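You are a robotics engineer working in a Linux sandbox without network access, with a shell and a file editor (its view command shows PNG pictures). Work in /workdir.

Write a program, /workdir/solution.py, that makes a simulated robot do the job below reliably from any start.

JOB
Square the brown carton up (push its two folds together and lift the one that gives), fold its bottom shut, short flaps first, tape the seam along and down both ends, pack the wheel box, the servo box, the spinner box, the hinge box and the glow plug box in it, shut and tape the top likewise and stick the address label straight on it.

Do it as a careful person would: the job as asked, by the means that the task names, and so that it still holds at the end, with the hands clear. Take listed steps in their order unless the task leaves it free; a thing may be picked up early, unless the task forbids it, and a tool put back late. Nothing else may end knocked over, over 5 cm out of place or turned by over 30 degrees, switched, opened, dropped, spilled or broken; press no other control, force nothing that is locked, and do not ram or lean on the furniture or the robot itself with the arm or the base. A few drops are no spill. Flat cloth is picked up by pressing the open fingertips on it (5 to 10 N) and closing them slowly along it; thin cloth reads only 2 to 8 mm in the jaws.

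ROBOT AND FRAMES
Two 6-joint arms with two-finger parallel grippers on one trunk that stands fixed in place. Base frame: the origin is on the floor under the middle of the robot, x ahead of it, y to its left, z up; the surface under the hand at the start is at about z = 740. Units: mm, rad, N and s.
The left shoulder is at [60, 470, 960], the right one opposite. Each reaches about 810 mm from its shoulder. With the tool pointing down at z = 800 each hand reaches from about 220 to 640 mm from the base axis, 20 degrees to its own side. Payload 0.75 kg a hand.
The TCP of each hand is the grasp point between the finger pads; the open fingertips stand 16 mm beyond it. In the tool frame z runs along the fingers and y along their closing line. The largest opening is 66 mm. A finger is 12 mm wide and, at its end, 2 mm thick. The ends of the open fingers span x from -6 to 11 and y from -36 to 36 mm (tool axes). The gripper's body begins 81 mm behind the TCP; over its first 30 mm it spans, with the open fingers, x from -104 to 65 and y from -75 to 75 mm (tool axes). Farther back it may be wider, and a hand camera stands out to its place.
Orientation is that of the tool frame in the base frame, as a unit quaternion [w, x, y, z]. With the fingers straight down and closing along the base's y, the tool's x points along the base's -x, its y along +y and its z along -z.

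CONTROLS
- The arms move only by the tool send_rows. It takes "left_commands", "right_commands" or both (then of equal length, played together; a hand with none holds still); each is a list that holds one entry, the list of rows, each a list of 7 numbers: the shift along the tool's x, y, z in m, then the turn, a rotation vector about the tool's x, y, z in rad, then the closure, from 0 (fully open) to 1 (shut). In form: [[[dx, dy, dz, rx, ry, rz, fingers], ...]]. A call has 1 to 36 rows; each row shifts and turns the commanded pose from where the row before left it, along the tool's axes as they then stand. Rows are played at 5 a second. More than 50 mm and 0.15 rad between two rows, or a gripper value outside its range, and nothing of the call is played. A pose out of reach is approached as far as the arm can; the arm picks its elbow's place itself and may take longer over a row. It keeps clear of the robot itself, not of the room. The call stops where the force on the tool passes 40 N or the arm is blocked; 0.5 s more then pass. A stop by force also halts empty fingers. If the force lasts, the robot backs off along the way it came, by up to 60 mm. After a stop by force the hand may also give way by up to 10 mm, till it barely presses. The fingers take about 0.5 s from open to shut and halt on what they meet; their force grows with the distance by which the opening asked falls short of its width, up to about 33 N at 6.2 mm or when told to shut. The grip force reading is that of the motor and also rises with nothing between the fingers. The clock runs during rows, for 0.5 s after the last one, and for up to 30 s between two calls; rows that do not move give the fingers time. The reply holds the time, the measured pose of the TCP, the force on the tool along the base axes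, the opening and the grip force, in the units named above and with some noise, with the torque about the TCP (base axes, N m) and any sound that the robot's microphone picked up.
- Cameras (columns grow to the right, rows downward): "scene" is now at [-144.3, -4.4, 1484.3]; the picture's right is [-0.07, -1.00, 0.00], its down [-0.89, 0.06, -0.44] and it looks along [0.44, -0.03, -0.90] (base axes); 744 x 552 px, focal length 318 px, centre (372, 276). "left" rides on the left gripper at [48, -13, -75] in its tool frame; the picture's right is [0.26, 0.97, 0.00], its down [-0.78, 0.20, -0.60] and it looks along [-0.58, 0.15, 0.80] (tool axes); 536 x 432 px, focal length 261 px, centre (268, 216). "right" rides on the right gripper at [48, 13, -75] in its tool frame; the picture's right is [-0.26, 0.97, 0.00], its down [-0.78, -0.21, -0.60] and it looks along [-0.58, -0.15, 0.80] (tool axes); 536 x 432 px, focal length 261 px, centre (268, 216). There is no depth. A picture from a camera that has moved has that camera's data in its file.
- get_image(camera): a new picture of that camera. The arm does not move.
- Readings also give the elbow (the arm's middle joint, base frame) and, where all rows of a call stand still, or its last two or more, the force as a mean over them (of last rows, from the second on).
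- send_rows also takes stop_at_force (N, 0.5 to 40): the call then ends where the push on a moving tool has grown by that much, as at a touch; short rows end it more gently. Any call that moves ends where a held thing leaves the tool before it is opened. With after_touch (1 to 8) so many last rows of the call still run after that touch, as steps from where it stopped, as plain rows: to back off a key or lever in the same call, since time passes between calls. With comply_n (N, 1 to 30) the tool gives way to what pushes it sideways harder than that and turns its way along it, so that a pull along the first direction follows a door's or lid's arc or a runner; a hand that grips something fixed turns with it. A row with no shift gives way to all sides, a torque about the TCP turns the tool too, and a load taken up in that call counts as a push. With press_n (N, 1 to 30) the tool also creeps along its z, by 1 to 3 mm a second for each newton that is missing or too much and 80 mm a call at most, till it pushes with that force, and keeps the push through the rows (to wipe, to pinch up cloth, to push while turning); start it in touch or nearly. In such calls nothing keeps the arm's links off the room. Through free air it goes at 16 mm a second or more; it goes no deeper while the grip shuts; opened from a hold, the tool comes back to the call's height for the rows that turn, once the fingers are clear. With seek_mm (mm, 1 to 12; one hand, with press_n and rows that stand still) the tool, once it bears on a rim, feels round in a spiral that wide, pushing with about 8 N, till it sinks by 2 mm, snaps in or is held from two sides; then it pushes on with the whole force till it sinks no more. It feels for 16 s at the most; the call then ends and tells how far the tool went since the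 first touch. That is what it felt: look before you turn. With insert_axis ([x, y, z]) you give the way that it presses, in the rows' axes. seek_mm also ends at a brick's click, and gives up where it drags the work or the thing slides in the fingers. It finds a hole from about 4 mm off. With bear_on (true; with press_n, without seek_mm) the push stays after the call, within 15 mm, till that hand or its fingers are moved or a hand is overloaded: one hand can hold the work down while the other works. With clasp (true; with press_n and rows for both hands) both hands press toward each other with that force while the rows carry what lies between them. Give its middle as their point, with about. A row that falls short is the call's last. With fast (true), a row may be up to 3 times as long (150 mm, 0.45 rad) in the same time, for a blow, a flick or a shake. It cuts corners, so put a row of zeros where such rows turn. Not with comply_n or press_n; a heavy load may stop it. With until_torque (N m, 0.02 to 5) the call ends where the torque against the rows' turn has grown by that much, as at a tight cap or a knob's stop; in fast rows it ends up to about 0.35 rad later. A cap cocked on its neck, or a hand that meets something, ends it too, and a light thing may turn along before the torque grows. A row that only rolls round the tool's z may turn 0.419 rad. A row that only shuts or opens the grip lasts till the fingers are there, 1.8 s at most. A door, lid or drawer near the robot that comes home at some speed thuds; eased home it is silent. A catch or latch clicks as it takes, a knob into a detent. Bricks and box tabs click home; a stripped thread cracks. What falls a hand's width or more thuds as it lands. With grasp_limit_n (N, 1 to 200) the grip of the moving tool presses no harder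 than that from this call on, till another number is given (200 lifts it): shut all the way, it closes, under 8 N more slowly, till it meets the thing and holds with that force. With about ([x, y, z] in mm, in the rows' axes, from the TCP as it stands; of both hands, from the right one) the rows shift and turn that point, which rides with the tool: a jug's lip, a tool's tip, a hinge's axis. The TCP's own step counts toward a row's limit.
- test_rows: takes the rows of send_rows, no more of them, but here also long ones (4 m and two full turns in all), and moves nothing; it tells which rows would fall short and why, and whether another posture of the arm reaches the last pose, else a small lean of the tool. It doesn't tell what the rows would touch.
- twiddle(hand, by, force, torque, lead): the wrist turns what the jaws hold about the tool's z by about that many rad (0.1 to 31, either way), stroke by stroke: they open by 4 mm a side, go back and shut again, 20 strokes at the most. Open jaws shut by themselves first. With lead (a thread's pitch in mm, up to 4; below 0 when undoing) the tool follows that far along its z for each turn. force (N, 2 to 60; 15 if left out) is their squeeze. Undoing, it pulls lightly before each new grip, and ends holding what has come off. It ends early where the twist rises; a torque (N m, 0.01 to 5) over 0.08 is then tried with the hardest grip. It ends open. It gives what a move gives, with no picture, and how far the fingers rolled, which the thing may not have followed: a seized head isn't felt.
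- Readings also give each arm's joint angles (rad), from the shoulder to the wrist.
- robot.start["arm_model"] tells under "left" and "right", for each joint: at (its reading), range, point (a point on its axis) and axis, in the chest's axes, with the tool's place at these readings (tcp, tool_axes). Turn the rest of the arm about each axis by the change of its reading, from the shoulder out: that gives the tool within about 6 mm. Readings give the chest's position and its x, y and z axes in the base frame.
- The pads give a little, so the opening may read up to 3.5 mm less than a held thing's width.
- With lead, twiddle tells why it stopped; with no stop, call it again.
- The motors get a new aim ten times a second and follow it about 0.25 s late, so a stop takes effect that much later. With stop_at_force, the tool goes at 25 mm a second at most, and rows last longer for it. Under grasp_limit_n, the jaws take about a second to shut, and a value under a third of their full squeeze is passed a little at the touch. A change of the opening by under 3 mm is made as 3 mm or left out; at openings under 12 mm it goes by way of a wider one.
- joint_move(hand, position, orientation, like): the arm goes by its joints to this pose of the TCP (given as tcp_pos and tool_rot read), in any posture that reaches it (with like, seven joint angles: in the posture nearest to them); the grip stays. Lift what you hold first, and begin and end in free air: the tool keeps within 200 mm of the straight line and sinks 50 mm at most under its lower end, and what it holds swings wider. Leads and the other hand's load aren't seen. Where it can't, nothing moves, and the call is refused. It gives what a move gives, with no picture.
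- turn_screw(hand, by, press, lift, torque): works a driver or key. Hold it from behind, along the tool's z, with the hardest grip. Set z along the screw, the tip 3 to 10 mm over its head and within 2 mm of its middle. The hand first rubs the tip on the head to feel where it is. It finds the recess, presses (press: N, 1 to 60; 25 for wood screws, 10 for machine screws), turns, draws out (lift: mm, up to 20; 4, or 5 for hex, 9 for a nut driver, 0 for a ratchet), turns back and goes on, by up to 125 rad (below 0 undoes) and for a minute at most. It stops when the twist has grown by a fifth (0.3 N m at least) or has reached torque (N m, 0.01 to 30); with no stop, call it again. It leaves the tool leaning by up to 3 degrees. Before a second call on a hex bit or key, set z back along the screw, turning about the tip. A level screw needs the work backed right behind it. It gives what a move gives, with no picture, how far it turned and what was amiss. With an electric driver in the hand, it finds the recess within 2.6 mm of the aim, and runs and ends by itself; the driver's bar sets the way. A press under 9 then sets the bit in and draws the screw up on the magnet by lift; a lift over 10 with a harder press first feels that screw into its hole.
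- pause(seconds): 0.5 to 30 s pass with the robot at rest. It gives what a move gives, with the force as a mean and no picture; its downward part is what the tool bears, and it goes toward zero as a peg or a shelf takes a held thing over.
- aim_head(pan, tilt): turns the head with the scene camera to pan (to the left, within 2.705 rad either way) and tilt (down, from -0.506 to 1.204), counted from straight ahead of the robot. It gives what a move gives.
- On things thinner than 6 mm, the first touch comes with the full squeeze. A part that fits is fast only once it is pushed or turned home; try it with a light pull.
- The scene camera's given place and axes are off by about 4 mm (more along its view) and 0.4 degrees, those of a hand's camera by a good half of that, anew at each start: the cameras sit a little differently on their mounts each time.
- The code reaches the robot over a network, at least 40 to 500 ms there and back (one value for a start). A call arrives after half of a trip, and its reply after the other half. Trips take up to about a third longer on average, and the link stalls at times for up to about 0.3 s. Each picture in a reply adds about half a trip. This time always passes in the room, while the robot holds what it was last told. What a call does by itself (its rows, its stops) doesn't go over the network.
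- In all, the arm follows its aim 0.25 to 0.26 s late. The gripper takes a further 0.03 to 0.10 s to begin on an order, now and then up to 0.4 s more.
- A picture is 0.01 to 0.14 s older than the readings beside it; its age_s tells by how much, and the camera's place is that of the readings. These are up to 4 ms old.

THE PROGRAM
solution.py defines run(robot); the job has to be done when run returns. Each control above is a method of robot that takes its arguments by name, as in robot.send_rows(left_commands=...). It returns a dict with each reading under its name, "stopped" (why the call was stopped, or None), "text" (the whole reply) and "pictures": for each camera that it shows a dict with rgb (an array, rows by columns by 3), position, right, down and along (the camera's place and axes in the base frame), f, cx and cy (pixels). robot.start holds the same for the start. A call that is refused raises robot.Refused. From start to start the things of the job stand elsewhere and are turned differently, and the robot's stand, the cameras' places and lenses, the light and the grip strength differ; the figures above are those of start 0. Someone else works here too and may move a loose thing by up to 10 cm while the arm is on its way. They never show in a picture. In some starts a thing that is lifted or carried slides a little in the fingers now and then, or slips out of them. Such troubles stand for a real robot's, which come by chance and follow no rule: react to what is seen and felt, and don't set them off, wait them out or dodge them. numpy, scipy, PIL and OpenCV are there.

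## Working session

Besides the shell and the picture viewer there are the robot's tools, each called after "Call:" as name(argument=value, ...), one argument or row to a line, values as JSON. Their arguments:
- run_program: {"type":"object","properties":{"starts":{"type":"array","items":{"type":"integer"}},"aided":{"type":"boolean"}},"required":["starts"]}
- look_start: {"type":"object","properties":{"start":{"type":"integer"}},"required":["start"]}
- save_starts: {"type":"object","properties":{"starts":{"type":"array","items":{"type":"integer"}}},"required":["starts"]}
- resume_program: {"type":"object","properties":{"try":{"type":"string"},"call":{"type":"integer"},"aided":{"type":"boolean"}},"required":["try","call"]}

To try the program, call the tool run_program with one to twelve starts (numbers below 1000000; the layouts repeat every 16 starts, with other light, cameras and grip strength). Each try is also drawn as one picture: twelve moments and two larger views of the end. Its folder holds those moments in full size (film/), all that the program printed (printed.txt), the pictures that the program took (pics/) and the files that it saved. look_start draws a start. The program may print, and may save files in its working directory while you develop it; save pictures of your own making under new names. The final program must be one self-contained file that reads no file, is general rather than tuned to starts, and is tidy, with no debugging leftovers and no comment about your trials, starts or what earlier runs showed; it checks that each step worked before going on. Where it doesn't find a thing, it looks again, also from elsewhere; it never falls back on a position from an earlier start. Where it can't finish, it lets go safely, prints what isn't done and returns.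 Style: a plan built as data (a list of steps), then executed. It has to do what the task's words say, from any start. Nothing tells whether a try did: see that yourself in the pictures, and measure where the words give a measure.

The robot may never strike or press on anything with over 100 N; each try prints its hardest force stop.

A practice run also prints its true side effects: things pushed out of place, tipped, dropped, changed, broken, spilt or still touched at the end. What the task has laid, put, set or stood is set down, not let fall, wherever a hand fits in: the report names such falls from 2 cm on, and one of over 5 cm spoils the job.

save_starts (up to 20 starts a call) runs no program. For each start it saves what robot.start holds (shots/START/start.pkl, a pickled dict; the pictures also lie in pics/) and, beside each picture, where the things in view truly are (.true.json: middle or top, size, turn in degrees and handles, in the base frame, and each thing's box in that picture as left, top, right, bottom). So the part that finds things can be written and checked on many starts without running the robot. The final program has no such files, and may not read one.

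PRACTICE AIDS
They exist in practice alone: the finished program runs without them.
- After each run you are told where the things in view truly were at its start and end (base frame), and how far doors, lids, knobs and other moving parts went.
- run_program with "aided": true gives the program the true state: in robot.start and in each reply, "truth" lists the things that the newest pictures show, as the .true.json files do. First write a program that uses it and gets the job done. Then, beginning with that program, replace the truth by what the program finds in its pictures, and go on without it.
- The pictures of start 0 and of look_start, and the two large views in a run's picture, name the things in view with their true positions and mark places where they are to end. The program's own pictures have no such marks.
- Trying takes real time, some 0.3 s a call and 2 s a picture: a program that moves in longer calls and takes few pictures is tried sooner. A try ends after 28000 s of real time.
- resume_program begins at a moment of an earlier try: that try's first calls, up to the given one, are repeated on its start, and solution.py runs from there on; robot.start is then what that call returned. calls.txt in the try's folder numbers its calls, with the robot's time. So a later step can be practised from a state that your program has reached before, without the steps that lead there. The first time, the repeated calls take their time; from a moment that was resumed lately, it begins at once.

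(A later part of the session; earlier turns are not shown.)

```bash
cd /workdir && cat src/40_cell.py src/90_plan.py dev/x1.py; cat tools/build.py; ls dev tools
```

```text
# ---------------------------------------------------------------- the robot with what it knows of the bench

HEAD_PAN, HEAD_TILT = -0.1, 0.9
FRONT_EDGE, LEFT_EDGE, LEAFLET_FOOT = -170, 595, 145  # in the mat's frame

# From where (x, y, z) a hand's camera looks at which point (x, y) of the mat, y toward the arm's own side, and
# the camera's roll in degrees. They differ so that every joint's zero shows.
OUTLOOKS = [(-110, 150, 290, 30, 50, -160), (-180, 330, 310, -90, 200, -140), (-40, 340, 230, -90, 90, -70),
            (-170, 190, 240, -10, 80, -50), (-130, 190, 280, -40, 190, 50), (-110, 120, 300, -50, 30, 80),
            (-170, 350, 270, 10, 200, 70), (-30, 380, 280, 10, 30, 120)]


class Cell(Body):
    """Looks for the things of the job and remembers where they are."""

    def __init__(self, robot):
        super().__init__(robot)
        self.mounts = {arm: View(robot.start['pictures'][arm.side], arm).mount for arm in self.arms}
        self.head_errors = np.zeros(6)
        self.greys = {}
        self.doubtful = self.mat = self.carton = self.gun = self.label = None
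        self.boxes = {}  # those on the bench: frame and size as they lie
        self.grasp = None  # the tool's pose in the frame of what a hand holds
        self.way_back = None  # the poses by which the tape gun is put back
        self.tape_begun = False

    @property
    def taping_place(self):
        """Where the right arm can run the gun over the carton, clear of the leaflet and of the bench's front edge."""
        return vec(np.clip(380, self.mat[0, 3] - 85, self.mat[0, 3] - 20), -90, rad(135))

    @property
    def packing_place(self):
        """Where the left arm can reach all over the carton's floor."""
        x, shoulder = np.clip(355, self.mat[0, 3] - 85, self.mat[0, 3] - 20), self.left.shoulder
        return vec(x, shoulder[1] - np.sqrt(540 ** 2 - (x - shoulder[0]) ** 2), rad(67))

    def leaflet(self, thickness):
        return block((0, -210, 0), (thickness, 210, 320), self.mat @ pose((LEAFLET_FOOT, 20, 0), rot_y(0.42)))

    def surroundings(self):
        known = super().surroundings()
        if self.mat is not None:
            known['leaflet'] = self.leaflet(80)
            known['wall'] = block((275, -1500, 0), (600, 1500, 1500), self.mat)
            known['side table'] = block((-400, -1400, 0), (300, -660, 110), self.mat)
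        if self.carton:
            known['carton'] = self.carton.bounds
        if self.gun is not None and self.right.held != 'tape gun':
            known['gun handle'] = block((-58, -12, -GUN_HEIGHT), (80, 12, 18), self.gun)
            known['gun head'] = block((76, -46, -GUN_HEIGHT), (250, 82, 27), self.gun)
        if self.label is not None:
            known['feeder'] = block(FEEDER[0, 0], FEEDER[0, -1], self.label)
            known['label'] = block(-LABEL_HALF - Z, LABEL_HALF + Z, self.label)
        for name, (frame, lie) in self.boxes.items():
            known[name] = block(lie * (-0.5, -0.5, 0), lie * (0.5, 0.5, 1), frame)
        return known

    def look(self, arm=None):
        """A view from an arm's camera, or from the head."""
        camera = arm.side if arm else 'scene'
        picture = self.call('get_image', camera=camera)['pictures'][camera]
        centres, radii = zip(*(each.balls(each.joints) for each in self.arms))
        view = View(picture, arm, (np.vstack(centres), np.concatenate(radii)))
        if self.mat is not None:
            view.screens = (STAND, self.leaflet(20))
        if not arm:
            view.pose = view.placed(self.head_errors)
            view.doubtful = view.doubtful if self.doubtful is None else self.doubtful
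        return view.balance(self.greys[camera]) if camera in self.greys else view

    def camera_at(self, arm, eye, target, roll):
        """The tool pose from which the hand's camera looks at a target."""
        return pose(eye, tool_axes(target - eye, y=heading(roll))) @ inverse(self.mounts[arm])

    def park(self, *arms):
        """Takes empty hands up and to the sides, out of the head's view of the bench."""
        spots = {arm: [pose((330, -arm.sign * 420, 1080), tool_axes(-Z, x=x)) for x in (-X, arm.sign * Y, X)]
                 for arm in arms or self.arms if not arm.held and gap(arm.goal, pose((330, -arm.sign * 420, 1080)))[0] > 5}
        self.visit(spots)

    def find(self, name, finder, arm, near):
        """What a finder makes of the head's view; failing that, with the hands out of the way; failing that, of an
        arm's views from several sides of a point."""
        def views():
            yield self.look()
            self.park()
            yield self.look()
            toward = yaw_of(arm.shoulder - near)
            for turn in (0, 0.8, -0.8):
                eye = near + 130 * heading(toward + turn) + 300 * Z
                if not arm.held and self.visit({arm: [self.camera_at(arm, eye, near, toward + turn + roll)
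                                                      for roll in (PI, 2, -2, 0)]}, {arm: FULL_OPENING}):
                    yield self.look(arm)

        for view in views():
            found = finder(view)
            if found is not None:
                return found
        raise Trouble(f'the {name} is not to be seen')

    def see_carton(self, *others):
        """Finds the carton, which is about as it is taken to be, or in one of some other states."""
        self.carton = self.find('carton', lambda view: find_carton(view, (self.carton, *others)),
                                self.right, self.carton.base[:3, 3])
        return self.carton

    def carton_stays(self):
        """Whether the carton is still where it was last seen; if not, it is found again."""
        seen = self.carton.fitted(self.look())
        distance, angle = gap(seen.frame, self.carton.frame)
        if seen.support > 0.55 and distance < 7 and angle < 0.07:
            return True
        self.park()
        self.see_carton()
        return False

    def box_in(self, view, name, region):
        if self.carton:
            view.doubtful = np.maximum(view.doubtful, view.covered_by(self.carton.shape, 3))
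        return find_box(view, name, region, self.mat)

    def see_box(self, name, view=None):
        region = self.mat @ pose((60, 200, 0)), (260, 420)
        self.boxes[name] = (view and self.box_in(view, name, region)) or self.find(
            name, lambda seen: self.box_in(seen, name, region), self.left, apply(self.mat, (0, 380, 0)))

    def see_gun(self):
        region = self.mat @ pose((90, -440, 0)), (200, 170)
        self.gun = self.find('tape gun', lambda view: find_gun(view, region), self.right, region[0][:3, 3])

    def see_label(self):
        region = self.mat @ pose((120, -320, 0)), (170, 100)
        self.label = self.find('label', lambda view: find_label(view, region), self.right, region[0][:3, 3])

    def approach(self, action, stays=None, **details):
        """Swings to the start of the best ways and looks whether the thing to be handled (the carton, unless another
        look is given) stays where it was. Plans anew if not. Returns the ways, with their runs brought up to date."""
        for _ in range(3):
            ways = self.choose(action, **details)
            self.swing(ways, {arm: action.width for arm in ways if not arm.held})
            if (stays or self.carton_stays)():
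                return {arm: way._replace(run=action.make(self, arm, **way.option)) for arm, way in ways.items()}
        raise Trouble(f'the {action.touched[0]} keeps turning up elsewhere')

    def back_off(self):
        """After a mishap: empty hands let go of what they touch and all hands rise into free air."""
        for arm in self.arms:
            if not arm.held and 1 < arm.width < 40:
                self.grip({arm: arm.width + 20})
            for back, up in ((0, 0), (40, 60), (0, 60), (60, 10)):
                route = [shifted(arm.goal, up * Z - back * arm.goal[:3, 2])]
                if (back or up or arm.goal[2, 3] > 1030) and arm.follow(route):
                    self.move({arm: route}, speed=80)
                    break
            self.anchor(arm)


def survey(cell):
    """Finds the mat and the flat carton, and calibrates the cameras and arms by them."""
    for arm in cell.arms:
        cell.anchor(arm)
    cell.call('aim_head', pan=HEAD_PAN, tilt=HEAD_TILT)
    cell.park()
    scene = cell.look()
    cell.greys['scene'] = bench_grey([scene])
    cell.mat = find_mat(scene.balance(cell.greys['scene']))
    cell.carton = Carton('lying', plan_of(cell.mat), FLAT)
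    if cell.carton.sought(scene).support < 0.5:
        raise Trouble('the flat carton is not to be seen')
    cell.carton = cell.carton.sought(scene)
    views = []
    for x, y, z, to_x, to_y, roll in OUTLOOKS:
        spots = {arm: [cell.camera_at(arm, apply(cell.mat, (x, -arm.sign * y, z)),
                                      apply(cell.mat, (to_x, -arm.sign * to_y, 0)), -arm.sign * rad(roll))]
                 for arm in cell.arms}
        views += [cell.look(arm) for arm in cell.visit(spots)]
    for arm in cell.arms:
        cell.greys[arm.side] = bench_grey([view for view in views if view.arm is arm])
    views = [scene] + [view.balance(cell.greys[view.arm.side]) for view in views]
    cell.mat, errors, agreeing = calibrate(views, cell.mat, cell.carton.plan)
    if agreeing['scene'] < 80 or min(agreeing[arm.side] for arm in cell.arms) < 400:
        raise Trouble('the cameras do not agree on the mat')
    cell.head_errors = errors['scene']
    for arm in cell.arms:
        arm.errors = errors[arm.side]
    cell.park()


def find_things(cell):
    """Finds the things of the job, and notes what else looks like card to the head."""
    scene = cell.look()
    cell.see_carton()
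    for name in BOXES:
        cell.see_box(name, scene)
    cell.see_gun()
    cell.see_label()
    drawings = (cardlike(scene) > 0.3) & (scene.covered_by(cell.carton.shape, 4) == 0)
    drawings &= scene.covered_by(apply(cell.leaflet(20)[0], SIGNS * cell.leaflet(20)[1])[None]) > 0
    cell.doubtful = np.float32(cv2.dilate(np.uint8(drawings), np.ones((7, 7), np.uint8)))
# ---------------------------------------------------------------- the plan

Step = namedtuple('Step', 'name act check details', defaults=[()])
TRIES = 3


def closing(end, deepest, hold):
    return [Step(f'fold the short {end} flaps', fold_short_flaps, short_flaps_are_in, (deepest, hold)),
            Step(f'fold the long {end} flaps', fold_long_flaps, long_flaps_are_in),
            Step(f'take the tape gun for the {end}', take_gun, holds_gun),
            Step(f'tape the {end}', tape_seam, is_taped),
            Step(f'put the tape gun back after the {end}', return_gun, gun_is_back)]


PLAN = [Step('survey the bench', survey, lambda cell: cell.head_errors.any()),
        Step('find the things', find_things, lambda cell: cell.doubtful is not None),
        Step('make room for the carton', make_room, has_room),
        Step('square the carton up', square_up, is_squared),
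        Step('stand it bottom up', stand_up, is_stood_up),
        *closing('bottom', 172, 6),
        Step('turn the carton over', turn_over, is_upright),
        Step('spread its long flaps', spread_long_flaps, long_flaps_are_out),
        *(Step(f'pack the {name}', pack, is_packed, (name,)) for name in SLOTS),
        Step('bring the carton back for taping', bring_to_taping, is_at_taping),
        *closing('top', 155, 20),
        Step('take the hands clear', Cell.park, lambda cell: True)]


def carry_out(cell, step):
    """Does a step and checks it, a few times if need be. Returns what was amiss in the end, or None."""
    for _ in range(TRIES):
        amiss = 'it has not worked'
        try:
            try:
                step.act(cell, *step.details)
            except Trouble as trouble:
                amiss = str(trouble)
                cell.back_off()
            if step.check(cell, *step.details):
                return None
        except Trouble as trouble:
            amiss = str(trouble)
    return amiss


def run(robot):
    cell = Cell(robot)
    for number, step in enumerate(PLAN):
        amiss = carry_out(cell, step)
        if amiss:
            print(f'Could not {step.name}: {amiss}.')
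            print('Not done:', '; '.join(step.name for step in PLAN[number:]))
            return
def peek(cell,arm,eye,target):
    eye,target=vec(*eye),vec(*target); az=yaw_of(target-eye)
    if cell.visit({arm:[cell.camera_at(arm,eye,target,az+r) for r in(0,PI,.5,-.5,2.5,-2.5)]},{arm:66}): cell.look(arm)
    else: log('no peek',eye)
def lab(cell,tag=''):
    for a in (None,cell.left,cell.right):
        cell.look(a); t=cell.robot.truth.get('address label')
        if t and a is cell.left: log('   LABEL',tag,{k:v for k,v in t.items() if k not in('name','box')})
REC=[]
_pl=Body.play
def _rec(self,tracks,widths=None):
    _pl(self,tracks,widths)
    for a in tracks: REC.append((a.side,a.joints.copy(),a.commanded.copy(),self.robot.last[a.side+'_ft_force'],self.robot.last[a.side+'_ft_torque']))
    pickle.dump(REC,open('rec.pkl','wb'))
Body.play=_rec
@motion('right', 24, ('label',), tilt=(20, 28), swerve=(0, 15, -15, 30), facing=(1, -1))
def peeling(cell, _, tilt, swerve, facing):
    at = tool_at(vec(-40, 0, 0), tool_axes(heading(rad(swerve)) - np.tan(rad(tilt)) * Z, y=facing * Z), TIP)
    return [cell.label @ shifted(at, by) for by in ((-55, 0, 12), (0, 0, 0), (-10,0,2), (-30,0,6),(-60,0,12),(-95, 0, 25),(-95,0,100))]
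def experiment(cell,number):
    L,R=cell.arms; F=cell.carton.frame
    peek(cell,L,apply(F,(290,-20,110)),apply(F,(110,0,10)))
    peek(cell,R,apply(F,(-260,70,130)),apply(F,(-110,0,10)))
    cell.park(R); peek(cell,L,(520,-110,960),(500,-375,814))
    w=cell.choose(peeling); cell.swing(w,{R:24}); run=w[R].run; cell.settle(R); lab(cell,'before'); save(cell,'before',24)
    cell.move({R:run[1]},speed=60,dwell=1); lab(cell,'in'); cell.grip({R:0}); lab(cell,'shut')
    for k in (2,3,4,5,6): cell.move({R:run[k]},speed=40); lab(cell,k)
    save(cell,'held',24)
# build.py [last=N] [exp=dev/x.py] [runs/X/state_NN.pkl] -> solution.py = src + harness (+ experiment, + embedded state)
# build.py final -> solution.py = src/*.py
import sys,glob,base64,zlib,ast,pickletools
s='\n\n'.join(open(f).read() for f in sorted(glob.glob('/workdir/src/*.py')))
A=sys.argv[1:]; opt=dict(a.split('=') for a in A if '=' in a); st=[a for a in A if a.endswith('.pkl')]
if 'final' not in A:
    s+=open('/workdir/dev/harness.py').read()+(open(opt['exp']).read() if 'exp' in opt else '')+'\nLAST=%s\n'%opt.get('last',99)
    if st:
        raw=open(st[0],'rb').read(); s+='STATE=%r\n'%base64.b64encode(zlib.compress(raw)).decode()
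        print('call',next(a for o,a,p in pickletools.genops(raw) if o.name.startswith('BININT')))
    else: s+='STATE=None\n'
ast.parse(s); open(opt.get('out','/workdir/solution.py'),'w').write(s)
dev:
base0.py
cal2v.py
cal_start2.py
core.py
e10.py
e11.py
e12.py
e13.py
e14.py
e15.py
e16.py
e17.py
e18.py
e19.py
e2.py
e20.py
e21.py
e22.py
e23.py
e24.py
e25.py
e26.py
e27.py
e28.py
e29.py
e3.py
e30.py
e4.py
e5.py
e6.py
e7.py
e8.py
e9.py
harness.py
lib1.py
lib2.py
old
r1.py
r2.py
r3.py
r4.py
x1.py

tools:
brief
build.py
cal.py
cal2.py
dry.py
dryall
dump.py
ed.py
fric.py
geo.py
last
lay.py
mont.py
off.py
rect.py
scan.py
show
surv.py
t1.py
t2.py
t3.py
views.py
```

```bash
cd /workdir && cat src/50_carton.py
```

```text
# ---------------------------------------------------------------- squaring the carton up

TIP = vec(2.5, 0, 17)  # the middle of the shut fingertips in the tool frame

# The angle at the left fold, how far the tips press in, the share of the sideways shift, the speed.
OPENING = [(2, -8, 0, 40), (2, -8, 0, 40), (2, 18, 0, 25), (2, 18, 0, 25), (17, 16, 0, 40), (17, 16, 0, 40),
           (25, 10, 0, 80), (35, 5, 0.15, 80), (45, 3, 0.35, 80), (60, 2, 0.7, 80), (75, 2, 1, 80), (90, 2, 1, 80)]
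# Card springs back, so it is then bent on past square by raising the left fold about the bottom right one.
OVERBENDING = [0, 10, 20, 30, 40, 46]


def opening_keys(carton):
    start = deg(carton.corner)
    return OPENING if start < 8 else [(start, -8, 0, 40), (start, 6, 0, 30)] + [k for k in OPENING if k[0] > start + 5]


@motion(BOTH, 0, shared=choices(offset=(0, -18, 18, -34, 34)), facing=(1, -1), skew=(0, -15, 15))
def push_on_the_folds(cell, arm, offset, skew, facing, level=0):
    """The shut hands feel for the bench beside the folds, push the folds together, raise the right one and bend the
    carton on. The level corrects a hand's height."""
    carton = cell.carton
    frame = carton.base @ pose((0, (WIDTH * np.cos(carton.corner) - LENGTH) / 2, 0))
    shift = np.clip(apply(frame, LENGTH / 2 * Y)[1] - max(-85, cell.mat[1, 3] - 70), -50, 110)

    def tip(left, right):
        y, z, tilt = left if arm is cell.left else right
        along = rot_z(rad(skew)) @ vec(0, arm.sign * np.sin(rad(tilt)), -np.cos(rad(tilt)))
        return frame @ tool_at(vec(offset, y, z + level), tool_axes(along, x=facing * heading(rad(skew))),
                               TIP + 2 * arm.sign * facing * Y)

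    def opened(angle, press, share):
        fold = vec(-share * shift - WIDTH * np.cos(rad(angle)), CARD + WIDTH * np.sin(rad(angle)))
        push = press * unit(vec(LENGTH - share * shift, CARD) - fold) + (0, 2 * (angle < 20))
        return tip((LENGTH - share * shift - press, np.interp(angle, (17, 30, 45), (1.5, 5, 9)),
                    np.interp(angle, (60, 90), (31, 43))), (*(fold + push), np.interp(angle, (45, 90), (40, 55))))

    def bent(angle, out=0, up=0):
        return tip((LENGTH * np.cos(rad(angle)) + 1.5 + out - shift, LENGTH * np.sin(rad(angle)) + 17.5 + up,
                    np.interp(angle, (0, 20), (45, 60))), (-1.5 - out - shift, WIDTH + 4.5 + 0.6 * up, 60))

    side, rise = -WIDTH * np.cos(carton.corner) - 12, WIDTH * np.sin(carton.corner)
    heights = ((60, 60), (-4, -4), (7, 16)) if carton.corner < rad(8) else [(z, z + rise) for z in (60, 7, 7)]
    run = [tip((LENGTH + 12, left, 31), (side, right, 40)) for left, right in heights]
    run += [opened(*key[:3]) for key in opening_keys(carton)]
    run += [bent(angle) for angle in OVERBENDING + OVERBENDING[-2:0:-1]]
    return run + [bent(2, 3, -4), bent(0, 20, 6), bent(0, 50, 46)]


def square_up(cell):
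    ways, runs = cell.approach(push_on_the_folds), {}
    cell.move(legs(ways, 1, 2), speed=60, dwell=2)
    for arm, way in ways.items():
        touch = apply(arm.at, TIP + 2 * arm.sign * way.option['facing'] * Y)[2] - BENCH - 2.2
        level = np.clip(touch, -6, 8) if cell.carton.corner < rad(8) else 0
        runs[arm] = push_on_the_folds.make(cell, arm, **way.option, level=level)
    speeds = [60] + [key[3] for key in opening_keys(cell.carton)] + [50, 50, 50, 70, 70, 70]
    middle = np.mean([apply(run[-2], TIP) for run in runs.values()], 0)
    middle -= ways[cell.left].option['offset'] * cell.carton.base[:3, 0]
    cell.move({arm: run[2:2 + len(speeds)] for arm, run in runs.items()}, speeds)
    cell.carton = Carton('lying', (*middle[:2], cell.carton.plan[2]), rad(86))
    cell.wait(16)
    cell.move({arm: run[2 + len(speeds):] for arm, run in runs.items()}, speed=85)


def is_squared(cell):
    return cell.see_carton(*(cell.carton.but(corner=corner) for corner in (1.1, 0.7, 0.35, FLAT))).corner > rad(78)


@motion('right', 0, facing=(1, -1), tilt=(0, -12), turn=(0, 90))
def nudge_of_the_flat_carton(cell, _, offset, travel, facing, tilt, turn):
    axes = tool_axes(np.tan(rad(tilt)) * Y - Z, x=facing * heading(rad(turn)))
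    edge = -(LENGTH + WIDTH) / 2 - 2 - 7 * bool(turn)
    return [cell.carton.base @ tool_at(vec(offset, edge + y, z), axes, TIP)
            for y, z in ((-12, 70), (-12, 4), (travel, 4), (travel - 10, 70))]


def nudged(carton, offset, travel):
    """The flat carton after a push on its right edge, some way from the middle."""
    share = travel / (offset ** 2 + 120 ** 2)
    return carton.but(plan=plan_of(carton.base @ pose(120 ** 2 * share * Y, rot_z(offset * share))))


def needed_nudge(cell):
    """The push that gives both hands room at the flat carton's folds, or None if they have it."""
    def cost(nudge):
        supposed = cell.supposing(boxes={}, carton=nudged(cell.carton, **nudge))
        return supposed.weigh(push_on_the_folds)[0] + nudge['travel'] / 15 + 40 * max(0, -supposed.carton.plan[2] - 0.05)

    if cell.carton.corner > FLAT or cost({'offset': 0, 'travel': 0}) < 22:
        return None
    return min((nudge for _, nudge in choices(offset=(-90, -45, 0), travel=(40, 70, 100))), key=cost)


def nudge_carton(cell, nudge):
    ways = cell.approach(nudge_of_the_flat_carton, **nudge)
    cell.move(legs(ways, 1, 2), speed=80)
    cell.settle(cell.right)
    cell.move(legs(ways, 2), speed=[50, 120])
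    cell.carton = nudged(cell.carton, **nudge)
    cell.park()
    cell.see_carton()


# ---------------------------------------------------------------- moving the carton

@motion('right', 44, tilt=(15, 25, 35), lag=(10, 17), swerve=(20, 10, 30), facing=(1, -1))
def lift_by_the_flap(cell, _, tilt, lag, swerve, facing):
    """The hand pinches the upper flap at the lying carton's mouth and tips it up about its far lower edge."""
    carton, place = cell.carton, cell.taping_place
    side = WIDTH / 2 * heading(carton.corner)
    edge, pinch = side + vec(0, CARD, -126), -side + vec(10, -CARD / 2, 110)
    first, last = apply(carton.frame, edge), apply(carton.but(stance='bottom up', plan=place).frame, edge)
    room = cell.mat[0, 3] + LEAFLET_FOOT - first[0]

    def raised(angle, lift):
        share = ramp(angle, np.interp(room, (20, 70), (8, 28)), 85)
        yaw = rot_z(carton.plan[2] + share * (place[2] - PI / 2 - carton.plan[2]))
        held = tool_at(first + share * (last - first) + lift * Z, yaw @ rot_y(rad(angle)) @ LYING, edge)
        hand = yaw @ rot_y(rad(np.clip(angle, tilt, 90 - lag)))
        return pose(apply(held, pinch), hand @ tool_axes(heading(rad(swerve)), y=facing * Z))

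    grasp, end = raised(0, 0), raised(90, 0)
    return ([shifted(grasp, -50 * grasp[:3, 2]), grasp] + [raised(angle, 10) for angle in range(15, 91, 15)]
            + [end, shifted(end, -45 * end[:3, 2])])


def stand_up(cell):
    if cell.carton.stance != 'lying':
        return shift_carton(cell, cell.taping_place)
    arm, ways = cell.right, cell.approach(lift_by_the_flap)
    cell.move(legs(ways, 1, 2), speed=80)
    cell.grip({arm: 0})
    if not 1 < arm.width < 6:
        raise Trouble('the fingers have missed the flap')
    cell.move(legs(ways, 2, -1), speed=[150] * 6 + [50])
    cell.carton = cell.carton.but(stance='bottom up', plan=cell.taping_place, flaps=(0, 0, 0, 0))
    cell.grip({arm: 36})
    cell.move(legs(ways, -1))


def stands_at(cell, place):
    return norm(cell.carton.plan[:2] - place[:2]) < 22 and abs(wrap(cell.carton.plan[2] - place[2])) < rad(9)


def is_stood_up(cell):
    fallen = cell.carton.but(stance='lying', plan=cell.carton.plan - (0, 0, PI / 2))
    return cell.see_carton(fallen).stance != 'lying' and stands_at(cell, cell.taping_place)


@motion(BOTH, 40, facing=(1, -1), lean=(0, 15, 30, -15))
def carry_by_the_flaps(cell, arm, place, facing, lean):
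    """Both hands pinch the upright short flaps and slide the carton to a place."""
    def pinch(frame, up=0):
        axes = rot_z(cell.carton.corner - PI / 2) @ tool_axes(-Z - np.tan(rad(lean)) * Y, y=facing * X)
        return frame @ pose((-arm.sign * (LENGTH + CARD) / 2, 0, 108 + up), axes)

    first, last = cell.carton.frame, cell.carton.but(plan=place).frame
    return ([pinch(first, 55), pinch(first)] + [pinch(blend(first, last, k / 4), 4) for k in range(5)]
            + [pinch(last), pinch(last, 55)])


def shift_carton(cell, place):
    ways = cell.approach(carry_by_the_flaps, place=place)
    cell.move(legs(ways, 1, 2), speed=100)
    cell.grip(dict.fromkeys(cell.arms, 0))
    if not all(1 < arm.width < 6 for arm in cell.arms):
        raise Trouble('the fingers have missed a flap')
    cell.move(legs(ways, 2, -1), speed=80)
    cell.carton = cell.carton.but(plan=place)
    cell.grip(dict.fromkeys(cell.arms, 30))
    cell.move(legs(ways, -1))


def bring_to_taping(cell):
    shift_carton(cell, cell.taping_place)


def is_at_taping(cell):
    cell.see_carton()
    return stands_at(cell, cell.taping_place)


# The share of the way, the roll, the height of the grip, the hands' tilt, how far they press, the speed.
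TURNING = [(0, 0, 152, 33, -45, 0), (0, 0, 108, 33, -8, 100), (0, 0, 108, 33, 10, 30), (0, 0, 108, 33, 10, 30),
           (0.1, 0, 170, 25, 10, 100), (0.2, 20, 200, 20, 10, 100), (0.3, 50, 205, 12, 10, 120),
           (0.4, 90, 205, 0, 10, 120), (0.5, 130, 205, -12, 10, 120), (0.7, 160, 200, -22, 10, 120),
           (0.9, 180, 160, -28, 10, 120), (1, 180, 108, -33, 10, 100), (1, 180, 80, -33, 10, 40),
           (1, 180, 80, -33, -12, 30)]
DIAGONAL = np.arctan2(WIDTH / 2 + CARD, LENGTH / 2 + CARD)


@motion(BOTH, FULL_OPENING, shared=choices(direction=(1, -1)), steeper=(0, 6, 12))
def roll_over(cell, arm, direction, steeper):
    """Open fingers take two opposite corners between them, and roll the carton over about that diagonal."""
    first, last = cell.carton.plan - (0, 0, DIAGONAL), cell.packing_place + (0, 0, DIAGONAL)
    out, run = -arm.sign * X, []
    for share, roll, height, tilt, press, _ in TURNING:
        frame = on_bench(*(first + share * (last - first))) @ pose(height * Z, rot_x(direction * rad(roll)))
        axes = tool_axes(-Z * np.tan(rad(tilt + steeper * (share == 0))) - out, x=Z)
        run.append(frame @ tool_at((107.4 - press) * out - arm.sign * 12.4 * Y, axes,
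                                   TIP + np.interp(tilt, (-10, 10), (-8.5, 8.5)) * X))
    return run + [shifted(run[-1], -70 * run[-1][:3, 2])]


def turn_over(cell):
    if cell.carton.stance == 'upright':
        return shift_carton(cell, cell.packing_place)
    cell.move(legs(cell.approach(roll_over), 1), speed=[key[5] for key in TURNING[1:]] + [80])
    cell.carton = Carton('upright', cell.packing_place, PI - cell.carton.corner)


def is_upright(cell):
    unturned = Carton('bottom up', cell.taping_place, flaps=[PI / 2] * 4)
    return cell.see_carton(unturned).stance == 'upright' and stands_at(cell, cell.packing_place)


# ---------------------------------------------------------------- the flaps

SHORT, LONG = [1, 3], [0, 2]

# The flap's angle, the tips' distance from its crease, the hand's outward tilt, the tips' distance from its face.
FIRST_FOLD = [(0, 95, 35, 30), (0, 60, 35, 22), (0, 60, 35, 0), (15, 60, 35, 0), (30, 58, 35, 0), (60, 50, 30, 0),
              (90, 40, 25, 0), (115, 34, 20, 0), (135, 30, 18, 0), (90, 40, 25, 0), (45, 75, 25, 45)]
DEEP_FOLD = [(55, 60, 20, 60), (75, 58, 20, 3), (90, 55, 17, 0), (110, 55, 16, 0), (130, 55, 13, 0),
             (145, 55, 8, 0), (160, 55, 3, 0), (172, 55, 0, 0)]


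def on_flap(out, angle, radius, off=0):
    """A point off a flap's outer face in the carton's frame, given the side it is on and its fold in degrees."""
    hinge = out * (LENGTH / 2, WIDTH / 2, 0) + (SHORT_HINGE if out[0] else LONG_HINGE) * Z
    c, s = np.cos(rad(angle)), np.sin(rad(angle))
    return hinge + radius * (c * Z - s * out) + (CARD + off) * (c * out + s * Z)


def leading_edge(tilt, angle, facing):
    """The edge of the fingertips that meets a flap which is folded by an angle, with the hand tilted outward."""
    return TIP + 8.5 * facing * np.interp(tilt + angle, (80, 100), (1, -1)) * X


def with_flaps(carton, which, angle):
    flaps = carton.flaps.copy()
    flaps[which] = rad(angle)
    return carton.but(flaps=flaps)


@motion(BOTH, FULL_OPENING, facing=(1, -1), ease=(0, 6, 12), lean=(0, 10, 20))
def first_fold(cell, arm, facing, ease, lean):
    out = -arm.sign * X
    return [cell.carton.frame @ tool_at(
        on_flap(out, angle, radius, off),
        rot_x(-rad(lean) * ramp(angle, 90, 15)) @ tool_axes(-Z - np.tan(rad(tilt - ease)) * out, x=-facing * out),
        leading_edge(tilt - ease, angle, facing)) for angle, radius, tilt, off in FIRST_FOLD]


@motion(BOTH, 0, side=(1, -1))
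def deep_fold(cell, arm, deepest, side):
    out = -arm.sign * X
    return [cell.carton.frame @ tool_at(on_flap(out, min(angle, deepest), radius, off) + 25 * side * Y,
                                        tool_axes(0.4 * side * Y - Z - np.tan(rad(tilt)) * out, x=-side * Y),
                                        TIP + 8.5 * X) for angle, radius, tilt, off in DEEP_FOLD]


def fold_short_flaps(cell, deepest, hold):
    """Folds the short flaps in, and so far down into the carton that they spring back no higher than level."""
    if cell.carton.flaps[SHORT].min() < rad(40):
        ways = cell.approach(first_fold)
        cell.move(legs(ways, 1, 3), speed=100)
        cell.move(legs(ways, 3), speed=[45] * 6 + [80, 120])
        cell.carton = with_flaps(cell.carton, SHORT, 53)
        cell.see_carton()
    ways = cell.approach(deep_fold, deepest=deepest)
    cell.move(legs(ways, 1), speed=[80] * 5 + [40] * 2)
    cell.wait(hold)
    cell.carton = with_flaps(cell.carton, SHORT, 92)
    cell.move({arm: way.run[-2::-1] for arm, way in ways.items()}, speed=90)


def short_flaps_are_in(cell, *_):
    return cell.see_carton().flaps[SHORT].min() > rad(75)


@motion(BOTH, 0, facing=(1, -1), tilt=(3, 10, 18), lean=(0, -10, -20))
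def long_fold(cell, arm, facing, tilt, lean):
    out = arm.sign * Y
    start = min(deg(cell.carton.flaps[0 if arm is cell.right else 2]), 30)
    keys = [(start, 100, 30), (start, 62, 20)]
    keys += [(start + share * (60 - start), 60 - 8 * share, 0) for share in (0, 0.25, 0.5, 0.75, 1)]
    keys += [(80, 48, 0), (97, 48, 0), (45, 55, 15), (20, 100, 25)]
    tilt, lean = (40 - tilt, lean) if arm is cell.right else (22 - tilt / 2, 45 + lean)
    axes = tool_axes(-Z - np.tan(rad(tilt)) * out - np.tan(rad(lean)) * X, x=-facing * out)
    return [cell.carton.frame @ tool_at(on_flap(out, *key), axes, leading_edge(tilt, key[0], facing)) for key in keys]


def fold_long_flaps(cell):
    ways = cell.approach(long_fold)
    cell.move(legs(ways, 1, -2), speed=[100, 60] + [50] * 4 + [40] * 2, dwell=8)
    cell.carton = with_flaps(cell.carton, LONG, 46)
    cell.move(legs(ways, -2), speed=[80, 120])


def long_flaps_are_in(cell):
    return cell.see_carton().flaps[LONG].min() > rad(30)


@motion(BOTH, 0, lean=(28, 22, 34, 40))
def push_outward(cell, arm, lean):
    out = -arm.sign * Y
    keys = [(0, 115, 22), (0, 58, 22), (0, 58, 4), (20, 58, 3), (40, 58, 2), (60, 58, 0), (80, 58, 0), (95, 58, 0),
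            (95, 58, 0), (95, 58, 0), (70, 58, 0), (45, 62, 10), (15, 125, 10)]
    return [cell.carton.frame @ tool_at(
        on_flap(out, -angle, radius, -CARD - off),
        tool_axes(arm.sign * np.tan(rad(lean)) * X - Z - np.interp(angle, (60, 120), (0.16, 0)) * out, x=arm.sign * X),
        TIP) for angle, radius, off in keys]


def spread_long_flaps(cell):
    """Bends the long flaps outward, to make room for a hand in the carton."""
    cell.move(legs(cell.approach(push_outward), 1), speed=[80] * 6 + [40] * 3 + [100] * 3)
    cell.carton = with_flaps(cell.carton, LONG, -50)


def long_flaps_are_out(cell):
    return cell.see_carton(with_flaps(cell.carton, LONG, -10)).flaps[LONG].max() < rad(-36)
```

```bash
cd /workdir && cat src/60_tape.py src/70_boxes.py
```

```text
# ---------------------------------------------------------------- taping

ROLLER, NOSE, HELD_AT = vec(237, -32, 0), vec(245, -34, -29), vec(50, 0, 0)  # in the gun's frame
GUN_BALLS = np.array([(-45, 0, 0, 20), (-15, 0, 0, 20), (15, 0, 0, 20), (50, 0, 0, 24), (131, 27, 0, 58),
                      (180, 0, 0, 36), (210, -18, 0, 32), (235, -30, 0, 28)], float)

# The roller's way in the carton's frame: along the seam, height, and the gun's forward lean in degrees.
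# It lies inside the carton by as much as the soft arm needs to press the tape on.
UP_THE_END = [(-160, 20, 0), (-138, -11, 0), (-122, -11, 0), (-104, -11, 0), (-104, -11, 0), (-104, 14, 0), (-104, 34, 0)]
ONTO_THE_TOP = [(-104, 52, 0), (-104, 52, 0), (-95, 52, 3), (-75, 51, 10), (-50, 51, 15)]
ALONG_THE_SEAM = [(0, 51, 20), (50, 51, 25), (90, 52, 30), (108, 56, 35), (130, 62, 45), (145, 62, 58), (147, 49, 65)]
DOWN_THE_END = [(130, 46, 68), (102, 46, 68), (102, 46, 68), (100, 24, 68), (100, 4, 68), (100, -14, 68)]
CUTTING = [(112, -14, 55), (122, -14, 40), (135, -14, 32), (165, -14, 32), (190, 24, 20), (170, 104, 20)]


def gun_at(frame, along, height, lean):
    return frame @ tool_at(vec(along, 0, height), np.column_stack([-Z, -X, Y]) @ rot_z(rad(lean)), ROLLER)


def gun_ready(carton):
    """Where the gun hangs nose down beside the carton."""
    return gun_at(carton.base, -160, 215, 0)


def strip(carton, keys):
    """The gun's poses along part of a strip. Low down it leans less, to keep the hand above the robot's stand."""
    return [gun_at(carton.frame, along, height,
                   min(lean, np.interp(carton.frame[2, 3] + height - BENCH, (38, 95), (57, 68))))
            for along, height, lean in keys]


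def raising(cell, roll, swivel):
    """The gun's poses as it is tipped up on its nose, so that it does not twist in the fingers, and then lifted.
    A little roll and swivel at the outset lead the wrist past its limits."""
    end, yaw, nose = gun_ready(cell.carton), yaw_of(cell.gun[:3, 0]), apply(cell.gun, NOSE)
    poses = [tool_at(nose - 54 * share * heading(yaw),
                     rot_z(yaw + share * rad(swivel)) @ rot_y(share * PI / 4) @ rot_x(rad(roll) * (1 - share ** 2)), NOSE)
             for share in np.linspace(0, 1, 4)]
    yaw += rad(swivel)
    first, last, turn = apply(poses[-1], HELD_AT), apply(end, HELD_AT), (yaw_of(end[:3, 2]) - yaw) % (2 * PI)
    for share, dip, rise in ((0, 53, 0.3), (0.15, 58, 0.6), (0.3, 65, 0.9), (0.45, 70, 1), (0.6, 75, 1), (0.8, 85, 1),
                             (1, 90, 1)):
        place = first + (last - first) * (share ** 1.5, share ** 1.5, rise)
        poses.append(tool_at(place, rot_z(yaw + share * turn) @ rot_y(rad(dip)), HELD_AT))
    return poses


def gun_grasp(tilt):
    return tool_at(HELD_AT - 19 * Z, tool_axes((np.sin(rad(tilt)), 0, -np.cos(rad(tilt))), y=-Y), 17 * Z)


@motion('right', 50, ('gun handle', 'gun head', 'carton'), tilt=(30, 37, 23), roll=(0, 5, 9), swivel=(10, 30))
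def work_with_the_gun(cell, _, tilt, roll, swivel):
    """From where the hand looks at the gun, where it grasps it, how it lifts it, and a sketch of the taping."""
    keys = UP_THE_END[1::4] + ONTO_THE_TOP[::4] + ALONG_THE_SEAM[3::3] + DOWN_THE_END[1::4] + CUTTING[2:]
    run = [gun @ gun_grasp(tilt) for gun in raising(cell, roll, swivel) + strip(cell.carton, keys)]
    return [shifted(run[0], cell.gun[:3, :3] @ by) for by in ((-50, -15, 125), (-5, -roll, 60))] + run


def take_gun(cell):
    arm = cell.right

    def gun_stays():
        before = cell.gun
        cell.gun = find_gun(cell.look(arm), (before @ pose(ROLL_MIDDLE), (120, 120)))
        if cell.gun is None:
            cell.gun = before
            cell.see_gun()
        distance, angle = gap(before, cell.gun)
        return distance < 20 and angle < 0.15

    cell.see_gun()
    way = cell.approach(work_with_the_gun, gun_stays)[arm]
    cell.move({arm: way.run[1]})
    cell.settle(arm)
    cell.move({arm: way.run[2]}, speed=90, dwell=1)
    cell.grip({arm: 0})
    if not 17 < arm.width < 27:
        raise Trouble('the fingers have missed the handle')
    cell.grasp, cell.way_back = gun_grasp(way.option['tilt']), way.run[12::-1]
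    arm.hold('tape gun', np.c_[apply(inverse(cell.grasp), GUN_BALLS[:, :3]), GUN_BALLS[:, 3]])
    cell.move({arm: way.run[3:13]}, speed=[100] * 3 + [150] * 7)


def holds_gun(cell):
    return cell.right.held == 'tape gun' and 17 < cell.right.width < 27


@motion('left', FULL_OPENING, tilt=(50, 42, 34), facing=(1, -1))
def hold_on_both_flaps(cell, _, tilt, facing):
    axes = tool_axes(-Z - np.tan(rad(tilt)) * X, y=facing * Y)
    return [cell.carton.frame @ tool_at(vec(55, 0, z), axes, TIP + 8.5 * facing * X) for z in (124, 99, 36)]


@motion('left', 0, lean=(0.6, 0.9, 1.2))
def hold_beside_the_seam(cell, _, lean):
    axes = tool_axes((-lean, 1, -1), x=Y)
    return [cell.carton.frame @ tool_at(vec(30, -56, z), axes, TIP - 8.5 * X) for z in (100, 34)]


def tape_seam(cell):
    """The left hand holds the flaps shut while the gun runs up one end, along the seam and down the other end."""
    left, right = cell.arms

    def roll(keys, speed=35):
        cell.move({right: [gun @ cell.grasp for gun in strip(cell.carton, keys)]}, speed)

    holding = cell.approach(hold_on_both_flaps)
    cell.move(legs(holding, 1), speed=50)
    cell.carton = with_flaps(cell.carton, LONG, 90)
    cell.move({right: gun_ready(cell.carton) @ cell.grasp})
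    roll(UP_THE_END[:1], 120)
    cell.settle(right)
    cell.heard = ''
    roll(UP_THE_END[1:], [70] + [35] * 5)
    cell.tape_begun = 'rip' in cell.heard
    roll(ONTO_THE_TOP)
    cell.move({left: shifted(left.goal, vec(0, 20, 60))})
    holding = cell.choose(hold_beside_the_seam)
    cell.swing(holding, {left: 0})
    cell.move(legs(holding, 1), speed=50)
    roll(ALONG_THE_SEAM + DOWN_THE_END + CUTTING[:-1], [45] * 7 + [35] * 9 + [60] * 2)
    cell.move(legs(holding, 0, 1))
    cell.park(left)
    roll(CUTTING[-1:], 150)
    cell.move({right: gun_ready(cell.carton) @ cell.grasp})


def is_taped(cell):
    """Whether tape shows, by its stronger colour, all along the seam and down the end that faces the head."""
    carton, view = cell.see_carton(), cell.look()
    top, end = LONG_HINGE + CARD, LENGTH / 2 + CARD
    spots = np.array([(x, 0, top) for x in range(-95, 96, 19)] + [(end, 0, top - depth) for depth in (14, 22, 30)])
    on, beside = (np.mean([view.at(apply(carton.frame, spots + y * Y), view.saturation) for y in offsets], 0)
                  for offsets in ((-9, 9), (-48, 48)))
    return cell.tape_begun and (on > 1.2 * beside)[view.sees(apply(carton.frame, spots))].all()


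def return_gun(cell):
    arm = cell.right
    if arm.held:
        cell.move({arm: cell.way_back[:-2]}, speed=[150] * 8 + [100] * 3)
        cell.grip({arm: 50})
        arm.hold(None)
        cell.move({arm: cell.way_back[-2:]})


def gun_is_back(cell):
    before = cell.gun
    cell.see_gun()
    distance, angle = gap(before, cell.gun)
    return not cell.right.held and distance < 30 and angle < rad(15)
# ---------------------------------------------------------------- the boxes

# Where each box goes: along the seam, and on which side of it. The tall ones stay clear of the short flaps' sweep.
SLOTS = {'wheel box': (64, 1), 'servo box': (3, 1), 'spinner box': (8, -1), 'hinge box': (-62, 1),
         'glow plug box': (-62, -1)}


def across(lie, quarter):
    return lie[1 - quarter % 2]


def box_grasp(lie, quarter=0, pitch=17, skew=0, roll=0):
    """The tool's pose in a box's frame: turned by some quarters, pitched about the closing line, and askew."""
    lowest = 3.5 + 8.5 * np.sin(rad(pitch)) + (across(lie, quarter) / 2 + 10) * np.sin(rad(abs(roll)))
    height = max(lie[2] - 20, lowest)
    ahead = 10 if lie[0] > 80 else (lie[2] - height) / 2 * np.tan(rad(pitch - 17))
    axes = rot_z(rad(skew)) @ rot_x(rad(roll)) @ tool_axes((-np.sin(rad(pitch)), 0, -np.cos(rad(pitch))), x=X)
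    return pose(axes=rot_z(quarter * PI / 2)) @ tool_at(vec(-ahead, 0, height), axes, TIP)


@motion('left', 60, quarter=(0, 2))
def grasp_of_a_box(cell, _, name, **grasp):
    """From where the hand looks at a box, where it grasps it, and the box lifted over its neighbours."""
    frame, lie = cell.boxes[name]
    if across(lie, grasp['quarter']) + 7 * bool(grasp.get('skew')) > 59:
        return []
    at = frame @ box_grasp(lie, **grasp)
    return [shifted(at, -85 * at[:3, 2]), shifted(at, -40 * at[:3, 2]), at, shifted(at, 50 * Z)]


@motion('left', 60, quarter=(0, 2, 1, 3), pitch=(17, 30, 40), skew=(0, 18, -18), roll=(0, 14, -14))
def carrying_aside(cell, arm, name, spot, quarter, pitch, skew, roll):
    lie = cell.boxes[name][1]
    run = grasp_of_a_box.make(cell, arm, name, quarter=quarter, pitch=pitch, skew=skew, roll=roll)
    down = spot @ shifted(box_grasp(lie, quarter, pitch), np.sin(rad(abs(roll))) * across(lie, quarter) / 2 * Z)
    return run and run + [shifted(down, 50 * Z), down, shifted(down, -70 * down[:3, 2])]


@motion('left', 50, ('carton', 'bench'))
def lowering_into_the_carton(cell, _, name, lie):
    along, side = SLOTS[name]
    base, lean = cell.carton.base, np.sign(along) * rad(15) * (abs(along) > 30)
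    slot = base @ pose((along, side * (21 if lie[0] > 80 else 35), 7 if lean else 5), rot_z(-side * PI / 2))
    slot = turned(slot, -lean * base[:3, 1], apply(base, (along - np.sign(along) * lie[1] / 2, 0, 7)))
    down = slot @ box_grasp(lie)
    return [base @ pose((0.3 * along, 15, 222), tool_axes(-Z, x=-side * Y)), shifted(down, -85 * down[:3, 2]),
            shifted(down, -40 * down[:3, 2]), down]


def at_box(cell, action, name):
    """A motion as it applies to one box."""
    return action._replace(width=cell.boxes[name][1][1] + 16, touched=(name,))


def can_be_packed_from(cell, name, frame):
    """Whether the hand can take a box that lies there in the way that packing needs."""
    packing = Carton('upright', cell.packing_place, flaps=rad([-50, 0, -50, 0]))
    supposed = cell.supposing(boxes={**cell.boxes, name: (frame, cell.boxes[name][1])},
                              carton=cell.carton if cell.carton.stance == 'upright' else packing)
    return supposed.weigh(at_box(cell, grasp_of_a_box, name), name=name)[0] < 13


def pick_box(cell, action, name):
    """Grasps a box in the best way of a motion that begins with its grasp. Returns that way."""
    arm = cell.left

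    def box_stays():
        before, lie = cell.boxes[name]
        found = cell.box_in(cell.look(arm), name, (before, (130, 130)))
        if found and np.array_equal(found[1], lie):
            cell.boxes[name] = found
        else:
            cell.see_box(name)
        frame, now = cell.boxes[name]
        turn = wrap(plan_of(frame)[2] - plan_of(before)[2], PI)
        cell.boxes[name] = on_bench(*frame[:2, 3], plan_of(before)[2] + turn), now
        return norm(frame[:2, 3] - before[:2, 3]) < 14 and abs(turn) < 0.2 and np.array_equal(now, lie)

    way = cell.approach(at_box(cell, action, name), box_stays, name=name)[arm]
    width = across(cell.boxes[name][1], way.option['quarter'])
    cell.move({arm: way.run[1]}, widths={arm: width + 20})
    cell.settle(arm)
    cell.move({arm: way.run[2]}, speed=60, dwell=1)
    cell.grip({arm: 0})
    if abs(arm.width + 2 - width) > 5:
        raise Trouble(f'the fingers have missed the {name}')
    return way


def set_down(cell, width):
    """Opens the fingers a little, after making sure that the box is still between them."""
    arm = cell.left
    name, held = arm.held, abs(arm.width + 2 - width) < 5
    cell.grip({arm: width + 7})
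    arm.hold(None)
    if not held:
        raise Trouble(f'the {name} has left the fingers on the way')


def room_needed(cell, carton):
    """Balls (centres, radii) that cover where the carton will stand, and where the left hand goes to square it up."""
    taping, packing = on_bench(*cell.taping_place), on_bench(*cell.packing_place)
    centres = np.vstack([apply(taping, [(0, 0, 20)]), apply(packing, grid((-55, 0, 55), (-20, 20), 20))])
    radii = vec(160, *[105] * 6)
    if carton.stance == 'lying':
        track = cell.supposing(boxes={}, carton=carton).choose(push_on_the_folds)[cell.left].track
        hand, sizes = cell.left.balls(track, 0)
        edge = apply(carton.base, grid(np.linspace(-110, 110, 9), [(LENGTH + WIDTH) / 2 - 15], 10))
        centres, radii = np.vstack([centres, edge, *hand]), np.r_[radii, [28] * 9, np.tile(sizes + 8, len(hand))]
    return centres, radii


def is_clear(cell, name, frame, room):
    lie = cell.boxes[name][1]
    gaps = box_distance(*block(lie * (-0.5, -0.5, 0), lie * (0.5, 0.5, 1), frame), room[0]) - room[1]
    return gaps.min() > 0 and can_be_packed_from(cell, name, frame)


def free_spots(cell, name, room, count=5):
    """The nearest frames to which a box can be moved."""
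    (frame, lie), shoulder = cell.boxes[name], cell.left.shoulder
    places = apply(cell.mat, grid(np.arange(FRONT_EDGE + 45, 160, 22), np.arange(LEFT_EDGE - 45, 200, -22), 10))
    reach = norm((places - shoulder)[:, :2], axis=1)
    gaps = np.min([box_distance(*box, places) for box in cell.obstacles('bench', name).values()], axis=0)
    usable = (reach > 230) & (reach < 540) & (gaps > lie[1] / 2 + 30) & (gaps > lie[0] / 2 + 12)
    effort = norm(places - frame[:3, 3], axis=1) + 3 * np.maximum(0, lie[0] / 2 + 40 - gaps)
    spots = []
    for place in places[usable][np.argsort(effort[usable])]:
        spot = on_bench(*place[:2], plan_of(frame)[2] + yaw_of(place - shoulder) - yaw_of(frame[:3, 3] - shoulder))
        if all(gap(spot, other)[0] > 40 for other in spots) and is_clear(cell, name, shifted(spot, -12 * Y), room):
            spots.append(spot)
        if len(spots) == count:
            break
    return spots


def move_aside(cell, name, room):
    arm = cell.left
    way = pick_box(cell, carrying_aside._replace(shared=choices(spot=free_spots(cell, name, room))), name)
    lie = cell.boxes[name][1]
    arm.hold(name)
    cell.move({arm: way.run[3:6]}, speed=[100, 150, 60], dwell=1)
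    set_down(cell, across(lie, way.option['quarter']))
    cell.boxes[name] = way.option['spot'], lie
    cell.move({arm: way.run[6]})


def make_room(cell):
    """Moves aside the boxes that are in the way of the carton, or that lie too far off to be packed from there,
    and the flat carton if a hand has no room beside it."""
    nudge = needed_nudge(cell)
    room = room_needed(cell, nudged(cell.carton, **nudge) if nudge else cell.carton)
    for name in sorted(cell.boxes, key=lambda name: cell.boxes[name][0][1, 3]):
        if not is_clear(cell, name, cell.boxes[name][0], room):
            move_aside(cell, name, room)
    if nudge:
        nudge_carton(cell, nudge)


def has_room(cell):
    cell.park()
    view = cell.look()
    for name in cell.boxes:
        cell.see_box(name, view)
    if needed_nudge(cell):
        return False
    centres, radii = room_needed(cell, cell.carton)
    return all(is_clear(cell, name, frame, (centres, radii - 8)) for name, (frame, _) in cell.boxes.items())


def pack(cell, name):
    arm = cell.left
    cell.park(cell.right)
    if not can_be_packed_from(cell, name, cell.boxes[name][0]):
        move_aside(cell, name, room_needed(cell, cell.carton))
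    way = pick_box(cell, grasp_of_a_box, name)
    lie = cell.boxes.pop(name)[1]
    arm.hold(name, [(0, 0, 20, norm(lie[:2]) / 2)])
    cell.move({arm: shifted(way.run[2], 120 * Z)})
    cell.see_carton()
    way = cell.approach(lowering_into_the_carton, name=name, lie=lie)[arm]
    cell.move({arm: way.run[1:]}, speed=[150, 120, 50], dwell=1)
    set_down(cell, lie[1])
    cell.move({arm: way.run[2::-1]})


def is_packed(cell, name):
    """Whether the box was set down in the carton; if not, it is found again."""
    if name in cell.boxes:
        cell.see_box(name)
    return name not in cell.boxes
```

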